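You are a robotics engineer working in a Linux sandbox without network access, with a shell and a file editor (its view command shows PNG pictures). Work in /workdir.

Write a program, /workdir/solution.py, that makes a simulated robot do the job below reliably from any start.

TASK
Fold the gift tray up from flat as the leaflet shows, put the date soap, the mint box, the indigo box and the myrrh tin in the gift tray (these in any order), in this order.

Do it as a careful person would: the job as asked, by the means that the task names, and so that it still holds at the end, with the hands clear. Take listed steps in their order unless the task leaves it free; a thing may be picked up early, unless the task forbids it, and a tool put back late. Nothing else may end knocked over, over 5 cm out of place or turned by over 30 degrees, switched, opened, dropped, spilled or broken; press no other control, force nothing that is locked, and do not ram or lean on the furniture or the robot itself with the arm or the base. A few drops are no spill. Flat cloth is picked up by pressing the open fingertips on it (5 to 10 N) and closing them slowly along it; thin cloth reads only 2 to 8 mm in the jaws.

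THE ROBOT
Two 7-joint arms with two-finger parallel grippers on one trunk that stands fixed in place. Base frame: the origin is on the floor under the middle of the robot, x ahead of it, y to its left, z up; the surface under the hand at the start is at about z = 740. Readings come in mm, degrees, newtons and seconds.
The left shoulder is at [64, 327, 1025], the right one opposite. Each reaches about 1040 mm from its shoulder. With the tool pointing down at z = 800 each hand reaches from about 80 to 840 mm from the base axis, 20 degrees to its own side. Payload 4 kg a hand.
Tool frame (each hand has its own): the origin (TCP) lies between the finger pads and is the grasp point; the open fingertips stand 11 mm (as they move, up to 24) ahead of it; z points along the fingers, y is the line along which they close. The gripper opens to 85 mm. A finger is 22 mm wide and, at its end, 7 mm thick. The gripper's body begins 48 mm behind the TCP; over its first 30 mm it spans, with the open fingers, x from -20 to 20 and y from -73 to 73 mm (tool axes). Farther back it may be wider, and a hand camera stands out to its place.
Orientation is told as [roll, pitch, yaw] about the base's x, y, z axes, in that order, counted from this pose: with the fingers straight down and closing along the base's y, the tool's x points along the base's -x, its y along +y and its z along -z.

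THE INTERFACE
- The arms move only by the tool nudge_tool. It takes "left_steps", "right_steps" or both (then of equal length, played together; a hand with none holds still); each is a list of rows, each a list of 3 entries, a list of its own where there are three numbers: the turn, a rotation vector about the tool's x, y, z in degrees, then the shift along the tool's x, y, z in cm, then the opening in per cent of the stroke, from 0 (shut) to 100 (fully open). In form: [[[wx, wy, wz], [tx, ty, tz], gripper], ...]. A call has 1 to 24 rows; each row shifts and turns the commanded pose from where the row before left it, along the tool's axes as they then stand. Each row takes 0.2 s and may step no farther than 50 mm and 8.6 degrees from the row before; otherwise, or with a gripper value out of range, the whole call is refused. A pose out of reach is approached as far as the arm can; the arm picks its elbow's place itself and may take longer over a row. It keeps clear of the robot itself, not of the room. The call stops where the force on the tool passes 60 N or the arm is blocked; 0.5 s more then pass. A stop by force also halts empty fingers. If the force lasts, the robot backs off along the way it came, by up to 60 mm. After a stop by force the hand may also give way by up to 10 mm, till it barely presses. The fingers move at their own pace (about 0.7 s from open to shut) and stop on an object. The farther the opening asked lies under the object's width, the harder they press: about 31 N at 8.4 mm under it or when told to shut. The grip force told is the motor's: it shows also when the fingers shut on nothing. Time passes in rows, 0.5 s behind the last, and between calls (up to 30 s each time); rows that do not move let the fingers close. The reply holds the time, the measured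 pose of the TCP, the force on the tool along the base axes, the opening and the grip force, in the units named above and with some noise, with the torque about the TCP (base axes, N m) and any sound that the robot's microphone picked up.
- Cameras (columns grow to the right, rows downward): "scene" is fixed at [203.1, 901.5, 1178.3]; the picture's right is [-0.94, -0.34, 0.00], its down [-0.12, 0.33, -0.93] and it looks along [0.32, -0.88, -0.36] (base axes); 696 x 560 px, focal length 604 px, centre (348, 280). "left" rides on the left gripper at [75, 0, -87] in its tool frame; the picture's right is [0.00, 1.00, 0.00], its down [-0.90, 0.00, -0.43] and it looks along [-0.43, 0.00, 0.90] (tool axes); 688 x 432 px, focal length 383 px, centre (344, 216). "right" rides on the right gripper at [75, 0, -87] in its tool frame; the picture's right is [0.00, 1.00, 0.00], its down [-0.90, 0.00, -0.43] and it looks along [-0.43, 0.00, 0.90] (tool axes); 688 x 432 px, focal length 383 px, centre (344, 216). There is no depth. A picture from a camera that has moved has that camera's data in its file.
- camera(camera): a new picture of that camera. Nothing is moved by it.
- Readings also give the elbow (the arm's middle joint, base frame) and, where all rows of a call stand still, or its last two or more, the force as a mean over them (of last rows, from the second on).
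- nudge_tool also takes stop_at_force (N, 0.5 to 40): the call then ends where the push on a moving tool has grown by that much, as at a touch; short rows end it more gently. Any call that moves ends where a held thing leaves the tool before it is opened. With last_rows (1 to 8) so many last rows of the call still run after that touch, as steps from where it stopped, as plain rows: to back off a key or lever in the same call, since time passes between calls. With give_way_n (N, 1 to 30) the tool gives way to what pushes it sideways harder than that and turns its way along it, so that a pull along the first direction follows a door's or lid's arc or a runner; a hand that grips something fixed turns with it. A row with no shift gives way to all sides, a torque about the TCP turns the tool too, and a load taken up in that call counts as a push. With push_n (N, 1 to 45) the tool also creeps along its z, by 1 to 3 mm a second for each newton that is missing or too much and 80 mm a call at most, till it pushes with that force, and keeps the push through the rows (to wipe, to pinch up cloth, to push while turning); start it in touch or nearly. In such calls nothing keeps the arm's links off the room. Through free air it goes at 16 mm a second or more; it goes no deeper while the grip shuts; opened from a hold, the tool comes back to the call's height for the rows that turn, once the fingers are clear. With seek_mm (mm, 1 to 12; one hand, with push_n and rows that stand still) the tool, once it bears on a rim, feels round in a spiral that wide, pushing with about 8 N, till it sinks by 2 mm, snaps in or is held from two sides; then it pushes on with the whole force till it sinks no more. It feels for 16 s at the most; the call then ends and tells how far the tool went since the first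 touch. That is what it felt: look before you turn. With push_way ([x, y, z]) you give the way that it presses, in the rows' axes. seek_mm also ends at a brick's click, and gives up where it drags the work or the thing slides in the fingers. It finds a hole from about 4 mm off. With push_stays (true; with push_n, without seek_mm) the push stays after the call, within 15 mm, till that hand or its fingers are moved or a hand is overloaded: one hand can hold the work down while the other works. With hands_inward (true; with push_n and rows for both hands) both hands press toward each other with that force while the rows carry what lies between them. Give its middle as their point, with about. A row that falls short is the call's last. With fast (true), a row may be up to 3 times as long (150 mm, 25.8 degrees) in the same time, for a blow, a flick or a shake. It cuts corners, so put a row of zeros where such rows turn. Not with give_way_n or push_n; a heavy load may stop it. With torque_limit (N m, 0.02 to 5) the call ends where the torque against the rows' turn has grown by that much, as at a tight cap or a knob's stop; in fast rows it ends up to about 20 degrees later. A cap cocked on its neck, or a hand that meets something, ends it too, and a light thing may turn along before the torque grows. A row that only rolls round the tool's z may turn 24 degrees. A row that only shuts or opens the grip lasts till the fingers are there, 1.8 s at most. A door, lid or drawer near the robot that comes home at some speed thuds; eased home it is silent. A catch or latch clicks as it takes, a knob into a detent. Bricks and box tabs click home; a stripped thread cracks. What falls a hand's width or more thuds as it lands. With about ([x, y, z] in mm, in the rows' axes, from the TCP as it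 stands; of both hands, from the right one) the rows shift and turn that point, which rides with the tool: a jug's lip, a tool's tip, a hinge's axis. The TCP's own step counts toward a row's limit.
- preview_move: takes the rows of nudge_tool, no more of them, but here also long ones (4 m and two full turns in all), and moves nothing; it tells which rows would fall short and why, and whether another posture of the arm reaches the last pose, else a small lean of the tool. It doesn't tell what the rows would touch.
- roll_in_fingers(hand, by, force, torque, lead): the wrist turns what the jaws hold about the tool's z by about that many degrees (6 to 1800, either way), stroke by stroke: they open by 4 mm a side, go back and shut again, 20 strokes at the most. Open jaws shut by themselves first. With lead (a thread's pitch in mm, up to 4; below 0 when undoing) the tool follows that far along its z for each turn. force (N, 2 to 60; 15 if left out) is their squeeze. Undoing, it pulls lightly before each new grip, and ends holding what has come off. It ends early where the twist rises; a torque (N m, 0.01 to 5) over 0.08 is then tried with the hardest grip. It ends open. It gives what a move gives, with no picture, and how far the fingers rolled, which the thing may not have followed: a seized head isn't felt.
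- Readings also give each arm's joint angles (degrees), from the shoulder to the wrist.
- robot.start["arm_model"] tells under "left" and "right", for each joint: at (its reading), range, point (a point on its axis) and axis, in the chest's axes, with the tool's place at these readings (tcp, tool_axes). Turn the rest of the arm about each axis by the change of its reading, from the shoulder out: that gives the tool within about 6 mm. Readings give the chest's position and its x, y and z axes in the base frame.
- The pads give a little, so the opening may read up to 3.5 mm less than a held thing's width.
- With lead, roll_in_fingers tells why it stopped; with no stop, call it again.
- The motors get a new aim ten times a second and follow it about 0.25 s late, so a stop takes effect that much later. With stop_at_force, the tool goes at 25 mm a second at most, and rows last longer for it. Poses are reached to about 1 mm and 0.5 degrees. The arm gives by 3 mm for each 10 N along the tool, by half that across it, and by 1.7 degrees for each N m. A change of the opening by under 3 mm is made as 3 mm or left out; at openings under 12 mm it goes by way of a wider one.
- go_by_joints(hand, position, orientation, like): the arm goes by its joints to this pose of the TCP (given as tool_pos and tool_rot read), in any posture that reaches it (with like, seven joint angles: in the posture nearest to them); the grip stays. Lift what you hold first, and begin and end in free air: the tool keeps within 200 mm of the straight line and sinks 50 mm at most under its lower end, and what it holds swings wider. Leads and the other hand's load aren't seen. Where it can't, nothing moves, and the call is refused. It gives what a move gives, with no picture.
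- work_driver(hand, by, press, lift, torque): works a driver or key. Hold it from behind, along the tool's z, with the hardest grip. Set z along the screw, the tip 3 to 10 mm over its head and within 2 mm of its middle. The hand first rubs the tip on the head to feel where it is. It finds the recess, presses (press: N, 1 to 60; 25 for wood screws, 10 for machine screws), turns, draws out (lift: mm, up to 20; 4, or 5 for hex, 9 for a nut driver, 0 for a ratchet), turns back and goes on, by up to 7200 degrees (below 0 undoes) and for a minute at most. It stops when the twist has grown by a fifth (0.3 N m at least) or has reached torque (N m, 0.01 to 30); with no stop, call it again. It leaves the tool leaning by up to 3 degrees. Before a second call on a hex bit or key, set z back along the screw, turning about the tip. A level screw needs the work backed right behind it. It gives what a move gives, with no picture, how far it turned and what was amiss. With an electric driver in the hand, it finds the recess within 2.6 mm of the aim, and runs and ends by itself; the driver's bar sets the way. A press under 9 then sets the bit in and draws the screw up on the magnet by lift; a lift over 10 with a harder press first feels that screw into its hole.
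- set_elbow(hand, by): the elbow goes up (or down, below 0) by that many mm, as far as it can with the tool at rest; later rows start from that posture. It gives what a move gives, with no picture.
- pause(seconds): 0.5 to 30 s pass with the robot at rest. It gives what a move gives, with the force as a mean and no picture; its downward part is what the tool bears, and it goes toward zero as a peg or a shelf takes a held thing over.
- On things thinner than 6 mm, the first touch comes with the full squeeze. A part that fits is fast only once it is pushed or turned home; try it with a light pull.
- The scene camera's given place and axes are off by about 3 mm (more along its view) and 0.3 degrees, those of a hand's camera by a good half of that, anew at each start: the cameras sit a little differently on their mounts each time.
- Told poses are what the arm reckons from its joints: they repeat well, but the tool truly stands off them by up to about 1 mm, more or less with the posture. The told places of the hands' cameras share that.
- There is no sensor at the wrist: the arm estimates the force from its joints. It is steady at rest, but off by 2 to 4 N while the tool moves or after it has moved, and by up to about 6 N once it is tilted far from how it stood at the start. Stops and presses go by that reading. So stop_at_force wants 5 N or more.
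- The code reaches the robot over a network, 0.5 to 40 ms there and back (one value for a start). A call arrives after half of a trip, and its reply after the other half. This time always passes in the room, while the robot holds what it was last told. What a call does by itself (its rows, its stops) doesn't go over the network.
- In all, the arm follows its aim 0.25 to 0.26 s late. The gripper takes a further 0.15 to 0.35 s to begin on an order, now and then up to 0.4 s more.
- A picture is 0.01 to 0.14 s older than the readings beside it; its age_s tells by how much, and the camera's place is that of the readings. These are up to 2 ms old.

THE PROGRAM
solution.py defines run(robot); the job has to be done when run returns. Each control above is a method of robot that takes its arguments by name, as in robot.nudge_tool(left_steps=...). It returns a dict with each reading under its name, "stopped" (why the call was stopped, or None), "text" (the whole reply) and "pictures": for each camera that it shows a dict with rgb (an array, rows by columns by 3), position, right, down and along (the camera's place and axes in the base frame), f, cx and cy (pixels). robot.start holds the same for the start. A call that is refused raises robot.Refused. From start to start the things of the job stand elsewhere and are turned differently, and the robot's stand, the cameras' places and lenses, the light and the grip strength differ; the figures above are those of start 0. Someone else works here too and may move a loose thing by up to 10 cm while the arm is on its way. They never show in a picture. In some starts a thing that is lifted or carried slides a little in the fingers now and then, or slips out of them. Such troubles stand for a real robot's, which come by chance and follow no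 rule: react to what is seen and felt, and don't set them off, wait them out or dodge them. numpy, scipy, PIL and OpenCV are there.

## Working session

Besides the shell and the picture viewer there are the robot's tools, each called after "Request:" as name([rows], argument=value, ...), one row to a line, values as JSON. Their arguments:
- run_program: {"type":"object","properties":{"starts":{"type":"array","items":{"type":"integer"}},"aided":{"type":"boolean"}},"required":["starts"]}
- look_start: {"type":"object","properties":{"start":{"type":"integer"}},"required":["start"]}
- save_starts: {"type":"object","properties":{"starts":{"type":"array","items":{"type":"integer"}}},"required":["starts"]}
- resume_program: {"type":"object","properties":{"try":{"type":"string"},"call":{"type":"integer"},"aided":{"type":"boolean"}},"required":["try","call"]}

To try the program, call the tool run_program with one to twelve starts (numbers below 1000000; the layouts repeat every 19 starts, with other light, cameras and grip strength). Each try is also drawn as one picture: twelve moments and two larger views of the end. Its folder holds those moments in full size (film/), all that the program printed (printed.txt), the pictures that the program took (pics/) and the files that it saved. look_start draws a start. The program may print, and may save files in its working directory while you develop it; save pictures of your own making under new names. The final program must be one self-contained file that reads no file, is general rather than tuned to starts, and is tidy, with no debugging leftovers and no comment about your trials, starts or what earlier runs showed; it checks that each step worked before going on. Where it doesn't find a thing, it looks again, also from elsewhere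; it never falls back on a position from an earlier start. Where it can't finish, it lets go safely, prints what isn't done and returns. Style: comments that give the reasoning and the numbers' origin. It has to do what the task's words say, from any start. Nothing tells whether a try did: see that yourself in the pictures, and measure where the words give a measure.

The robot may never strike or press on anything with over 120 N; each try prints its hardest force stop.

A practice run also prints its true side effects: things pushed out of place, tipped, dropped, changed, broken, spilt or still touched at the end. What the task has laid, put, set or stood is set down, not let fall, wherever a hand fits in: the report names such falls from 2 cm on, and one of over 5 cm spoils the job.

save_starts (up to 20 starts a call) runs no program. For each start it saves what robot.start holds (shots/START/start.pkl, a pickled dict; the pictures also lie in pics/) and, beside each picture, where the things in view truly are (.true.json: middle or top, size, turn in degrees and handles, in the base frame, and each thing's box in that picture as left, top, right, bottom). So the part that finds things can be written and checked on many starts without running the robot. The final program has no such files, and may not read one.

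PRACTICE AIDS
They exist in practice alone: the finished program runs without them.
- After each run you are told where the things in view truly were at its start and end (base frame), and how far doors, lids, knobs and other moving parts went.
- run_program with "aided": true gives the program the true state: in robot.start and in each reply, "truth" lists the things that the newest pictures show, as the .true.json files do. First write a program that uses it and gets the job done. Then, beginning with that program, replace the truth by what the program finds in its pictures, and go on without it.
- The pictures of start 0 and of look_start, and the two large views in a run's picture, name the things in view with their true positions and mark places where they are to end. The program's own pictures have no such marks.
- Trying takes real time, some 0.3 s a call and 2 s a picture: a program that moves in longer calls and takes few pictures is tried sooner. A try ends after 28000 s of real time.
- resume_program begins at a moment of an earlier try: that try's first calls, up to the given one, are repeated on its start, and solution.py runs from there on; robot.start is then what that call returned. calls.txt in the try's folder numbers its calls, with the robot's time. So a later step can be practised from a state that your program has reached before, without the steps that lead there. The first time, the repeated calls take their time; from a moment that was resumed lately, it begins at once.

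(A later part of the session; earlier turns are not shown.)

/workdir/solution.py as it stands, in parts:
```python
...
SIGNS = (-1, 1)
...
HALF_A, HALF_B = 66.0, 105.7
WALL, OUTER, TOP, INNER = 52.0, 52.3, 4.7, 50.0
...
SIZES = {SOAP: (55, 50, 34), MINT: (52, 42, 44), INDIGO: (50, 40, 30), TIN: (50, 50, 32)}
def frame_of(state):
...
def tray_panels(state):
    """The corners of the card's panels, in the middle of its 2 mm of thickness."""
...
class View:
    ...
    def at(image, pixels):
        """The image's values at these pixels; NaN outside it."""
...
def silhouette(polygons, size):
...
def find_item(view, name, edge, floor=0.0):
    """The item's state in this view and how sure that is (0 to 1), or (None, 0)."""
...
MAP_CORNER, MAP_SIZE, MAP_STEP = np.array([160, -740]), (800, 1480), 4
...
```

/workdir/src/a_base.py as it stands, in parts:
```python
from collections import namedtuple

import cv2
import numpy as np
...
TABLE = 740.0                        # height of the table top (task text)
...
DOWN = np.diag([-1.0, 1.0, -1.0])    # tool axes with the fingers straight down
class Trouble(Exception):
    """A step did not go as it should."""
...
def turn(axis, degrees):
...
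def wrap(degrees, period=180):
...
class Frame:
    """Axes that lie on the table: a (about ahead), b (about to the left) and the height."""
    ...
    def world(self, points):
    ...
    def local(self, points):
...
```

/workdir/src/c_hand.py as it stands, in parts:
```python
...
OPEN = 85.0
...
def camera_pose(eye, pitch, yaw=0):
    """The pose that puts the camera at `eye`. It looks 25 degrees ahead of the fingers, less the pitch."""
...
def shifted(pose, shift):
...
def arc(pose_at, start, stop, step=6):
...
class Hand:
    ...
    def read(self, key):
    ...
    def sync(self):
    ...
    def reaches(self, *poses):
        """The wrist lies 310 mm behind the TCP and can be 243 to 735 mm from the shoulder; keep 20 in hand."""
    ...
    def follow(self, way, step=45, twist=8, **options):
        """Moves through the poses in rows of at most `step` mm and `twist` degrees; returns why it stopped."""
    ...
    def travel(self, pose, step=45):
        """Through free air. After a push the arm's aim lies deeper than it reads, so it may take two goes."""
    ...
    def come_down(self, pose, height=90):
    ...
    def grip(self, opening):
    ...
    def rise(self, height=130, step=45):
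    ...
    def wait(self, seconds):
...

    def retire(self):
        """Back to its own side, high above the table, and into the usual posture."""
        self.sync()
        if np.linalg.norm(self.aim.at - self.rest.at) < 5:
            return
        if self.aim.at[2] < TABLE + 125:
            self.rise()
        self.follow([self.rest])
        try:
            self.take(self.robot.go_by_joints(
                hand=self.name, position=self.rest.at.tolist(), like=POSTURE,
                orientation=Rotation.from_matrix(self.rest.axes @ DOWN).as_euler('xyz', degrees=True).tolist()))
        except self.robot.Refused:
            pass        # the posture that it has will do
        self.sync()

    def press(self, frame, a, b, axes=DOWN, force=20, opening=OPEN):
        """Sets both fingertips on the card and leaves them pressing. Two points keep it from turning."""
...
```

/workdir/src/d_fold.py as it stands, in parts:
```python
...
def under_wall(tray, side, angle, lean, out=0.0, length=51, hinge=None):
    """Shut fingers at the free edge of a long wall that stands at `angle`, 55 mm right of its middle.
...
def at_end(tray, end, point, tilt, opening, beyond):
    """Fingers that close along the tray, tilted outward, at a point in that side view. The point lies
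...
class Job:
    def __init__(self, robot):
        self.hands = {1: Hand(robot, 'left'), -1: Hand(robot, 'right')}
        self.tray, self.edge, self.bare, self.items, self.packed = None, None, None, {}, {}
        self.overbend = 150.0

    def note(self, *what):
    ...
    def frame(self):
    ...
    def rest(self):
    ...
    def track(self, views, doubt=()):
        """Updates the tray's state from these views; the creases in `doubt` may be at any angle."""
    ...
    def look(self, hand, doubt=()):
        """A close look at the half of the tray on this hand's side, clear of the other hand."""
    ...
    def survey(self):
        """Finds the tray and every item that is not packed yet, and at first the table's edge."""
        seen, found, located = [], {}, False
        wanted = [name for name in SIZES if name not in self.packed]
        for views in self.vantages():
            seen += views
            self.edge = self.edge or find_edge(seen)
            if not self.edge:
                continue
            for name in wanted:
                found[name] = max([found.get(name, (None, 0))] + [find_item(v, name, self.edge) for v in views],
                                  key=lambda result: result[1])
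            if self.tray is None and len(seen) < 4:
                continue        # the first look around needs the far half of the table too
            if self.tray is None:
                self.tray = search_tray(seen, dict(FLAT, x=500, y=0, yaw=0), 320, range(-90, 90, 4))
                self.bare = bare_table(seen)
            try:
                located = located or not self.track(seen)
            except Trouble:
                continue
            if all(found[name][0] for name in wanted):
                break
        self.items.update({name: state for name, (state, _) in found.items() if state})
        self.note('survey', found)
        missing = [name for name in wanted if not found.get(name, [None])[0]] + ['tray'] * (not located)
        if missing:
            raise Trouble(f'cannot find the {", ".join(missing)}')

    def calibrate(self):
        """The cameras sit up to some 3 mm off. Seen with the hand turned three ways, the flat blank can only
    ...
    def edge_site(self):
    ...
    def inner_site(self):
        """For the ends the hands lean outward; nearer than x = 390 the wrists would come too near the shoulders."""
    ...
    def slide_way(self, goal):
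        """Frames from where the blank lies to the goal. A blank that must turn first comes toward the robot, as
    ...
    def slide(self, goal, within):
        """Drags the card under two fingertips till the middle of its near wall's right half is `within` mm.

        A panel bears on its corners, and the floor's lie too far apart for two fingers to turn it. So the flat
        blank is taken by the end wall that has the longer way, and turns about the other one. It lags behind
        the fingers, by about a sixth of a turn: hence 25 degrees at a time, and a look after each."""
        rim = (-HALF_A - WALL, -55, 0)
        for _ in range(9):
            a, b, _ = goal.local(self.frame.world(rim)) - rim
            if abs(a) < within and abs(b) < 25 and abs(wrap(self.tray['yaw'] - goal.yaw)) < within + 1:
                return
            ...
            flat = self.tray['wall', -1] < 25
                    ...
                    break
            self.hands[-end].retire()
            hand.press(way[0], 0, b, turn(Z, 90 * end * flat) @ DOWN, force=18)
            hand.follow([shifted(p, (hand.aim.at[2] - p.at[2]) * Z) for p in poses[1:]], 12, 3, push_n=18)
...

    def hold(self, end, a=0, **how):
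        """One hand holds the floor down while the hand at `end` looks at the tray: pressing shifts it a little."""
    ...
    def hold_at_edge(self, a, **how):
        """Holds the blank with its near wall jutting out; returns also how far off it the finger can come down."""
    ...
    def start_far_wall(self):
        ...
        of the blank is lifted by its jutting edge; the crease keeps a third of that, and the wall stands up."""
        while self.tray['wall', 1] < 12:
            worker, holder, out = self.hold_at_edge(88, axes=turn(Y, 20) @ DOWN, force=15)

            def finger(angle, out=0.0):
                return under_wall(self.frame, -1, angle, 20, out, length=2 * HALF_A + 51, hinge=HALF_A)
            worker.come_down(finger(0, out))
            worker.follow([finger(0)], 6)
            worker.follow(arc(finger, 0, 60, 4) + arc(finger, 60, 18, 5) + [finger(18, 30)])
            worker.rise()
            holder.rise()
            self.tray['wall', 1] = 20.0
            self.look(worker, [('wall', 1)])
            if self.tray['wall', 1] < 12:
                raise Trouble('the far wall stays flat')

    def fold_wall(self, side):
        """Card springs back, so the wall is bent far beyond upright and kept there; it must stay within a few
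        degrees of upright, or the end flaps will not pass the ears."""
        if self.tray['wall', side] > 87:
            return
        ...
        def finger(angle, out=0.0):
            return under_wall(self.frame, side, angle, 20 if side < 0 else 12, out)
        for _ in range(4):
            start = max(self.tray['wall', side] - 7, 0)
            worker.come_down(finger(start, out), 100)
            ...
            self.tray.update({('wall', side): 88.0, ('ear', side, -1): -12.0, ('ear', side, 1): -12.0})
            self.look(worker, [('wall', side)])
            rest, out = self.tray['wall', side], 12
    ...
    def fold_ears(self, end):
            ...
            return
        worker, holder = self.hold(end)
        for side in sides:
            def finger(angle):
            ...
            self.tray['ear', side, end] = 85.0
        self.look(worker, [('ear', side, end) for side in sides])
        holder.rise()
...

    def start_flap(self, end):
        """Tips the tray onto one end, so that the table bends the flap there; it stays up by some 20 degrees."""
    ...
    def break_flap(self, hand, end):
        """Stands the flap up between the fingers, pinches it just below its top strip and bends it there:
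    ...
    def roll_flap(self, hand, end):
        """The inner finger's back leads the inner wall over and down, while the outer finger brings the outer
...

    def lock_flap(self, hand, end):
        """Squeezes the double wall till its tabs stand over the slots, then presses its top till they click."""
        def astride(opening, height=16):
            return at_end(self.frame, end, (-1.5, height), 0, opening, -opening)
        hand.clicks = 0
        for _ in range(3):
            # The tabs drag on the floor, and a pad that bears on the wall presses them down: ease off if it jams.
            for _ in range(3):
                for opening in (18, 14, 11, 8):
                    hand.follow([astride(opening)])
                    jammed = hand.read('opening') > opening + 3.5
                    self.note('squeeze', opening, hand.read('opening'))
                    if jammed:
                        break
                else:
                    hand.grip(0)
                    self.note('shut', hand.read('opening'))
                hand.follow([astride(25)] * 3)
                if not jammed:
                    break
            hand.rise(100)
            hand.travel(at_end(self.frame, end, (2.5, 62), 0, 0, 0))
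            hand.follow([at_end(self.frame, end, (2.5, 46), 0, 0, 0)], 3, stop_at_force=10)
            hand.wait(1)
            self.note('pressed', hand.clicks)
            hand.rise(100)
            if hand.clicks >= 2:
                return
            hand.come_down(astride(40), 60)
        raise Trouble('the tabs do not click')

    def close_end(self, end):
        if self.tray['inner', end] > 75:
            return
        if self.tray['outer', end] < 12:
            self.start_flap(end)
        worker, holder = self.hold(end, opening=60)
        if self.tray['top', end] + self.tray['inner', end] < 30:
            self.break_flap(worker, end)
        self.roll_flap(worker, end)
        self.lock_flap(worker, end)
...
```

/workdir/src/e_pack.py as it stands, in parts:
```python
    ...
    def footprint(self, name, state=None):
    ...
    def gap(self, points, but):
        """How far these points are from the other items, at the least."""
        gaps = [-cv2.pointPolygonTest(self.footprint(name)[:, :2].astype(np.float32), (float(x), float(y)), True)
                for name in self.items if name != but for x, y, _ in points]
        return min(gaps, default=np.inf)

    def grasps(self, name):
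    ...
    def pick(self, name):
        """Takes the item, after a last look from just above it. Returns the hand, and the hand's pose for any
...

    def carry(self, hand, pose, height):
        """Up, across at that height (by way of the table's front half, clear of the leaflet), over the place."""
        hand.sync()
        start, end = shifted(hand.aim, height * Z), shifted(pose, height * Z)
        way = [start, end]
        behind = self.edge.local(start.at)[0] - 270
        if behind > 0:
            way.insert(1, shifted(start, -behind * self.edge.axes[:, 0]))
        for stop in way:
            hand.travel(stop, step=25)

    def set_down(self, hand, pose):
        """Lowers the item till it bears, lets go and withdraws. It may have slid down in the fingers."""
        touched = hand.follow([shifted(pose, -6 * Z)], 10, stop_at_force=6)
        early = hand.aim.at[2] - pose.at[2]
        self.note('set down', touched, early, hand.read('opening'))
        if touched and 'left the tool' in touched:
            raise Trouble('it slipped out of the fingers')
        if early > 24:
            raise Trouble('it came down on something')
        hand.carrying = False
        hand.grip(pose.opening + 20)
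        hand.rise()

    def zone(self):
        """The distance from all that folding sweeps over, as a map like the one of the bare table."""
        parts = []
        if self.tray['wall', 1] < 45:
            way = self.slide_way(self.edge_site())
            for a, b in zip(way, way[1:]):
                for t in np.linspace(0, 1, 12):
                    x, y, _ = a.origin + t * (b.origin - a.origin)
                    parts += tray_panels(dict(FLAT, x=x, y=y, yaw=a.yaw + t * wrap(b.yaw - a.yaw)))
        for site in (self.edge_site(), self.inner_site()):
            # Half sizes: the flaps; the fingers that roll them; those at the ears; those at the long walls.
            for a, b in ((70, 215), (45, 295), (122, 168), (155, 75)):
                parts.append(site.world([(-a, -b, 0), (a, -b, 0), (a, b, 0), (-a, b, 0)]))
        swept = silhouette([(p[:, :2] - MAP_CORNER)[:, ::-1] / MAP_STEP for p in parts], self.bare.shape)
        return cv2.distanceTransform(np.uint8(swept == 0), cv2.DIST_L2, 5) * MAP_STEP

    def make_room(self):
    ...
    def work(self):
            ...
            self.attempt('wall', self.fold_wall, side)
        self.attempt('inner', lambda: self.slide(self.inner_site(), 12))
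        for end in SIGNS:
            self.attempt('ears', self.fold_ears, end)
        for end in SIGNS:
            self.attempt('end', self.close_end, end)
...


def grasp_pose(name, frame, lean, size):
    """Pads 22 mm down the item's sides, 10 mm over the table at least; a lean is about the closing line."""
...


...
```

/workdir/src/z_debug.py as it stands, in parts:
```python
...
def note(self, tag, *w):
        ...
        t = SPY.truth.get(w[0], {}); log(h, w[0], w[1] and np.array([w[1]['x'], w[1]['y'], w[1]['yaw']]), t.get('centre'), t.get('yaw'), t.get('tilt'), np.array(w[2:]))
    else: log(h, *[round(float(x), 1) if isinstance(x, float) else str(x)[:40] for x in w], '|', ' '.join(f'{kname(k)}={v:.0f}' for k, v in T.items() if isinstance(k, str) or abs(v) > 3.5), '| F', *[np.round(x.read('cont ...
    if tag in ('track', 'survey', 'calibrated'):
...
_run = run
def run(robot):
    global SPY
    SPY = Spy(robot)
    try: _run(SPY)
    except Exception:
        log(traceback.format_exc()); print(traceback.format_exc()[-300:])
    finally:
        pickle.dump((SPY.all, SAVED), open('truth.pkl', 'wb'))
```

Request:
resume_program(try="039_start11", call=356, aided=true)

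```text
start 11: the program ran to its end; ended at 685 s after 16 calls; force stops 0; side effects: gift tray is still touched; picture: runs/040_start11/film.png
truly, at the start (base frame, mm): gift tray middle [407.0, -12.0, 741.0], turned -54.0 degrees; date soap middle [484.0, 187.0, 757.0], turned 24.0 degrees; gift tray inside top [410.0, -10.0, 742.0], turned -54.0 degrees; mint box middle [287.0, 224.0, 762.0], turned -169.0 degrees; indigo box middle [508.0, -349.0, 755.0], turned -129.0 degrees; myrrh tin middle [296.0, -398.0, 756.0], turned 124.0 degrees; gift tray right inner wall middle [518.0, -164.0, 741.0], turned to 0.0 degrees (shut 90.0, open 0.0); gift tray right wall top middle [502.0, -142.0, 741.0], turned to 0.0 degrees (shut 90.0, open 0.0); gift tray right front ear middle [412.0, -173.0, 741.0], turned to 0.0 degrees (shut 90.0, open 0.0); gift tray right outer wall middle [485.0, -119.0, 741.0], turned to 0.0 degrees (shut 90.0, open 0.0); gift tray left back ear middle [401.0, 148.0, 741.0], turned to 0.0 degrees (shut 90.0, open 0.0); gift tray right back ear middle [558.0, -66.0, 741.0], turned to 0.0 degrees (shut 90.0, open 0.0); gift tray back wall middle [481.0, 42.0, 741.0], turned to 0.0 degrees (shut 90.0, open 0.0); gift tray left outer wall middle [329.0, 94.0, 741.0], turned to 0.0 degrees (shut 90.0, open 0.0); gift tray left wall top middle [312.0, 117.0, 741.0], turned to 0.0 degrees (shut 90.0, open 0.0); leaflet middle [686.0, 67.0, 873.0], turned -82.0 degrees
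truly, at the end (base frame, mm): gift tray middle [387.0, -7.0, 741.0], turned -91.0 degrees; date soap middle [511.0, 267.0, 757.0], turned 24.0 degrees; gift tray inside top [391.0, -7.0, 742.0], turned -91.0 degrees; mint box middle [352.0, 359.0, 762.0], turned -170.0 degrees; indigo box middle [508.0, -349.0, 755.0], turned -129.0 degrees; myrrh tin middle [296.0, -398.0, 756.0], turned 124.0 degrees; gift tray right wall top middle [385.0, -111.0, 793.0], turned to 87.2 degrees (shut 90.0, open 0.0); gift tray right inner wall middle [385.0, -108.0, 768.0], turned to 92.0 degrees (shut 90.0, open 0.0); gift tray right outer wall middle [385.0, -113.0, 767.0], turned to 89.4 degrees (shut 90.0, open 0.0); gift tray right front ear middle [346.0, -110.0, 767.0], turned to 89.5 degrees (shut 90.0, open 0.0); gift tray right back ear middle [423.0, -112.0, 767.0], turned to 89.5 degrees (shut 90.0, open 0.0); gift tray left front ear middle [352.0, 99.0, 767.0], turned to 85.8 degrees (shut 90.0, open 0.0); gift tray left back ear middle [428.0, 98.0, 767.0], turned to 84.2 degrees (shut 90.0, open 0.0); gift tray back wall middle [455.0, -9.0, 767.0], turned to 86.4 degrees (shut 90.0, open 0.0); gift tray front wall middle [320.0, -6.0, 767.0], turned to 86.6 degrees (shut 90.0, open 0.0); gift tray left outer wall middle [391.0, 125.0, 741.0], turned to 0.1 degrees (shut 90.0, open 0.0)
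truly, parts that move: gift tray right inner wall turns from 90 (shut) to 0 (open) degrees: 0 at the start, 0 to 99.1 on the way, 92 at the end; gift tray right wall top turns from 90 (shut) to 0 (open) degrees: 0 at the start, 0 to 103.3 on the way, 87.2 at the end; gift tray right front ear turns from 90 (shut) to 0 (open) degrees: 0 at the start, -48 to 152.7 on the way, 89.5 at the end; gift tray right outer wall turns from 90 (shut) to 0 (open) degrees: 0 at the start, 0 to 90.8 on the way, 89.4 at the end; gift tray left back ear turns from 90 (shut) to 0 (open) degrees: 0 at the start, -28.6 to 146.2 on the way, 84.2 at the end; gift tray right back ear turns from 90 (shut) to 0 (open) degrees: 0 at the start, -28.6 to 140.6 on the way, 89.5 at the end; gift tray back wall turns from 90 (shut) to 0 (open) degrees: 0 at the start, 0 to 150.3 on the way, 86.4 at the end; gift tray left outer wall turns from 90 (shut) to 0 (open) degrees: 0 at the start, 0 to 0.6 on the way, 0.1 at the end
```

```bash
cd /workdir && cat $(ls -d runs/* | tail -1)/log.txt | cut -c1-200
```

```text
358 sq 20 14 w=20.1 g=1 i-=56.7 o-=90.4 t-=102.9 z=741.0 [ 1.  1. -0.]
359 sq 16 14 w=18.0 g=4 i-=62.5 o-=89.2 t-=100.3 z=741.0 [-1.  3.  1.]
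360 sq 13 15 w=16.0 g=9 i-=73.4 o-=89.1 t-=92.3 z=741.0 [ 0.  5. -2.]
361 sq 11 17 w=12.2 g=5 i-=90.9 o-=89.1 t-=80.3 z=741.0 [ 0.  2. -5.]
362 sq 9 19 w=9.9 g=5 t-=75.4 i-=99.1 o-=89.3 z=741.0 [ 1.  0. -6.]
364 sq 6 21 w=6.5 g=2 t-=84.0 i-=96.5 o-=89.5 z=741.0 [-1. -0. -4.]
365 sq 0 23 w=6.5 g=31 t-=84.3 i-=96.2 o-=89.5 z=741.0 [-0.  4.  0.]
366 wait w=6.5 g=31 t-=84.2 i-=96.3 o-=89.5 z=741.0 [0. 3. 0.]
367 open w=25.5 g=0 t-=85.7 i-=93.5 o-=89.5 z=741.0 [-0. -3.  2.]
368 sq 14 14 w=13.9 g=1 i-=92.9 o-=89.6 t-=86.3 z=741.0 [-0. -2.  1.]
369 sq 11 15 w=11.6 g=2 i-=92.6 o-=89.7 t-=86.6 z=741.0 [-1. -2.  0.]
370 sq 8 16 w=7.5 g=1 i-=92.2 o-=90.3 t-=87.0 z=741.0 [-2. -2. -2.]
371 sq 0 17 w=6.5 g=31 t-=87.4 i-=93.2 o-=89.5 z=741.0 [ 1.  3. -1.]
   TEXT 372 heard: click, click
372 open w=25.2 g=0 t-=87.2 i-=92.0 o-=89.4 z=741.0 [-0. -0. -1.]
```

```bash
cd /workdir; for d in runs/033* runs/03[5-9]* runs/040*; do echo $d $(stat -c '%y' $d/solution.py $d/film.png | cut -c12-19) $(tail -1 $d/calls.txt); done; grep -E "^\[" runs/039_start11/log.txt | cut -c1-60 | awk 'NR%2==1' | head -40; cat mock.py
```

```text
runs/033_start0 15:02:14 00:00:00 23 34.1 s nudge_tool
runs/033_start11 15:02:18 00:00:00 23 26.2 s nudge_tool
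runs/033_start13 15:02:16 00:00:00 23 26.8 s nudge_tool
runs/033_start14 15:02:35 00:00:00 23 42.7 s nudge_tool
runs/033_start16 15:02:36 00:00:00 23 43.2 s nudge_tool
runs/033_start3 15:02:16 00:00:00 23 28.2 s nudge_tool
runs/035_start11 15:30:50 00:00:00 16 16.7 s camera
runs/036_start11 15:32:51 00:00:00 94 143.6 s camera
runs/037_start11 15:39:10 00:00:00 82 130.9 s camera
runs/038_start11 15:45:24 00:00:00 109 175.8 s camera
runs/039_start11 15:56:18 00:00:00 377 692.6 s nudge_tool
runs/040_start11 16:19:04 00:00:00 372 685.2 s nudge_tool
[97 0s] track x=320.9/321 y=-4.5/-4 yaw=0.7/1 q=0.96 e=0.2,0
[99 0s] track x=320.9/321 y=-4.5/-4 yaw=0.7/1 q=0.96 e=0.2,0
[108 167s] track x=319.0/319 y=-2.5/-2 yaw=-0.9/-1 q=1.00 e=
[126 198s] track x=317.4/317 y=-2.7/-3 yaw=-1.3/-1 q=0.98 e=
[144 229s] track x=316.1/316 y=-3.2/-3 yaw=-1.4/-1 q=0.99 e=
[152 245s] rim 8.5 8.2 | x=316 y=-3 yaw=-1 | F [-4  6 16] [-
[168 271s] track w-=7 w+=19 x=318.9/319 y=-3.9/-4 yaw=-1.2/-
[177 288s] track w-=8/1 w+=25/20 x=318.9/319 y=-4.1/-4 yaw=-
[195 319s] track w-=6/1 w+=26/20 x=317.4/317 y=-3.4/-3 yaw=-
[203 335s] rim 8.6 8.2 | x=317 y=-3 yaw=-2 w+=20 | F [-4  4 
[222 390s] track w-=92/92 e--=1/-24 e-+=-12/-24 w+=30/20 x=3
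[230 399s] survey date 511,267 0.95 mint 352,359 0.96 indi 5
[245 438s] track w-=92/92 e-+=1/-24 w+=89/89 e+-=-15/-13 e++
[253 446s] survey date 511,267 0.95 mint 351,359 0.96 indi 5
[266 464s] track w-=90 e--=-0/-24 e-+=-1/-24 w+=91 e+-=-12/-
[272 477s] track w-=91/91 e--=4 e-+=-1/-24 w+=88/88 e+-=-15/
[294 526s] track w-=85 e--=88/89 e-+=2/-24 w+=84 e+-=82/81 e
[300 539s] track w-=84/85 e--=88/89 e-+=8 w+=83/83 e+-=82/81
[322 587s] track w-=88 e--=89/89 e-+=87/86 w+=83 e+-=78/81 e
[324 590s] track w-=86/86 e--=91/89 e-+=87/86 w+=83/84 e+-=7
[340 622s] track w-=86/86 o-=21 e--=94/88 e-+=87/86 w+=89/89
[352 653s] track w-=86/86 o-=25 t-=46/47 e--=93/89 e-+=87/86
[358 669s] squeeze 18 18.7 | x=387 y=-8 yaw=-1 t-=103 i-=58 
[360 672s] squeeze 11 16.0 | x=387 y=-8 yaw=-2 t-=95 i-=70 o
[363 675s] squeeze 14 17.3 | x=387 y=-8 yaw=-1 i-=66 t-=98 o
[366 679s] squeeze 18 18.0 | x=387 y=-8 yaw=-1 i-=66 t-=96 o
[368 681s] squeeze 11 15.0 | x=387 y=-8 yaw=-1 i-=77 t-=90 o
[377 693s] trouble | x=387 y=-8 yaw=-1 i-=41 e--=89 t-=77 e+
import sys,subprocess,glob,traceback
src=''.join(open(f).read() for f in sorted(glob.glob('src/[a-e]_*.py')))
open('/tmp/m.py','w').write(src); exec(compile(src,'/tmp/m.py','exec'))
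from tr import truth,start
np.set_printoptions(suppress=True,precision=0,linewidth=200)
EDGE=[(348,2.6),(230,0),(270,0),(244,-1),(370,0),(250,0),(345,0),(340,0),(350,0),(350,0),(215,0),(209,-2),(280,0),(267,6.5),(207,-4),(330,0),(250,-6.4),(215,0),(375,0)]
class Fake:
    class Refused(Exception): pass
    def __init__(s,k):
        s.start=start(k); s.P={h:[np.array(s.start[h+'_tool_pos']),DOWN.copy(),85] for h in('left','right')}; s.n=0; s.warn={}; s.t=0
    def rep(s,why=None):
        s.n+=1; r={'stopped':why,'text':'heard: click, click'}
        for h,(p,R,w) in s.P.items():
            held=40<w<50 and w%1<0.01 or abs(w-34)<0.01 or abs(w-36)<0.01
            r.update({h+'_tool_pos':p.tolist(),h+'_tool_rot':Rotation.from_matrix(R@DOWN).as_euler('xyz',degrees=True).tolist(),h+'_opening':w+4 if s.job.picking else max(w,2.1),h+'_grip_force':25,h+'_contact_force':[0,0,0],h+'_mean force':[0,0,0]})
        return r
    def nudge_tool(s,left_steps=None,right_steps=None,**kw):
        h='left' if left_steps else 'right'; rows=left_steps or right_steps; assert 1<=len(rows)<=24
        for w,t,g in rows:
            assert np.linalg.norm(w)<=8.6 and np.linalg.norm(t)<=5 and 0<=g<=100,(w,t,g)
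            p,R,_=s.P[h]; s.P[h]=[p+R@np.array(t)*10,R@turn(np.array(w),1),round(g*.85,3)]; p,R,o=s.P[h]
            s.t+=max(0.2,np.linalg.norm(t)*0.4 if 'stop_at_force' in kw else 0)
            d=np.linalg.norm(p-309.5*R[:,2]-[60,330*(1 if h=='left' else -1),1025])
            if not 248<d<728:
                f=[x.name for x in traceback.extract_stack() if x.filename=='/tmp/m.py' and x.name not in('follow','travel','attempt','work','<lambda>')]
                s.warn[h[0]+':'+'>'.join(f[-3:])]=round(d)
            if kw.get('stop_at_force')==6 and (p+R[:,2]*tip_ahead(o))[2]<742: return s.rep('touch as was asked')
        s.t+=0.5
        return s.rep()
    def pause(s,seconds): s.t+=seconds; return s.rep()
    def go_by_joints(s,hand,position,orientation,like):
        s.P[hand][:2]=np.array(position),Rotation.from_euler('xyz',orientation,degrees=True).as_matrix()@DOWN; return s.rep()
    def camera(s,camera): s.n+=1; return {'pictures':{camera:s.start['pictures'][camera]}}
for k in map(int,sys.argv[1:] or range(19)):
    T=truth(k); F=Fake(k); J=Job(F); F.job=J; J.picking=False; g=T['gift tray']
    J.tray=dict(FLAT,x=g['centre'][0],y=g['centre'][1],yaw=g['yaw']%180-90); J.edge=Frame(EDGE[k][0],0,EDGE[k][1])
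    J.items={n:dict(x=T[n]['centre'][0],y=T[n]['centre'][1],yaw=T[n]['yaw'],z=0) for n in SIZES}
    b=np.zeros((200,370),np.uint8); b[(EDGE[k][0]-160)//4:190,35:335]=1; J.bare=cv2.distanceTransform(b,cv2.DIST_L2,5)*4
    Job.track=lambda s,*a,**kw:None; Job.survey=lambda s,*a,**kw:s.rest()
    fit_outline=lambda i,sh,g,*a,**kw:(g,1,{}); find_edge=lambda v:None
    find_item=lambda v,n,*a,**kw:(dict(J.items.get(n) or dict(x=0,y=0,yaw=0,z=2)),1)
    parked=[]
    def note(s,tag,*w):
        if tag=='close look': s.picking=True; parked.append(f"{w[0][:2]}{w[2]:.0f}/{w[3]}")
        if tag=='gripped': s.picking=False
    Job.note=note
    try: J.work()
    except Exception: print(traceback.format_exc()[-500:])
    print(k,F.n,round(F.t),' '.join(parked),F.warn)
```

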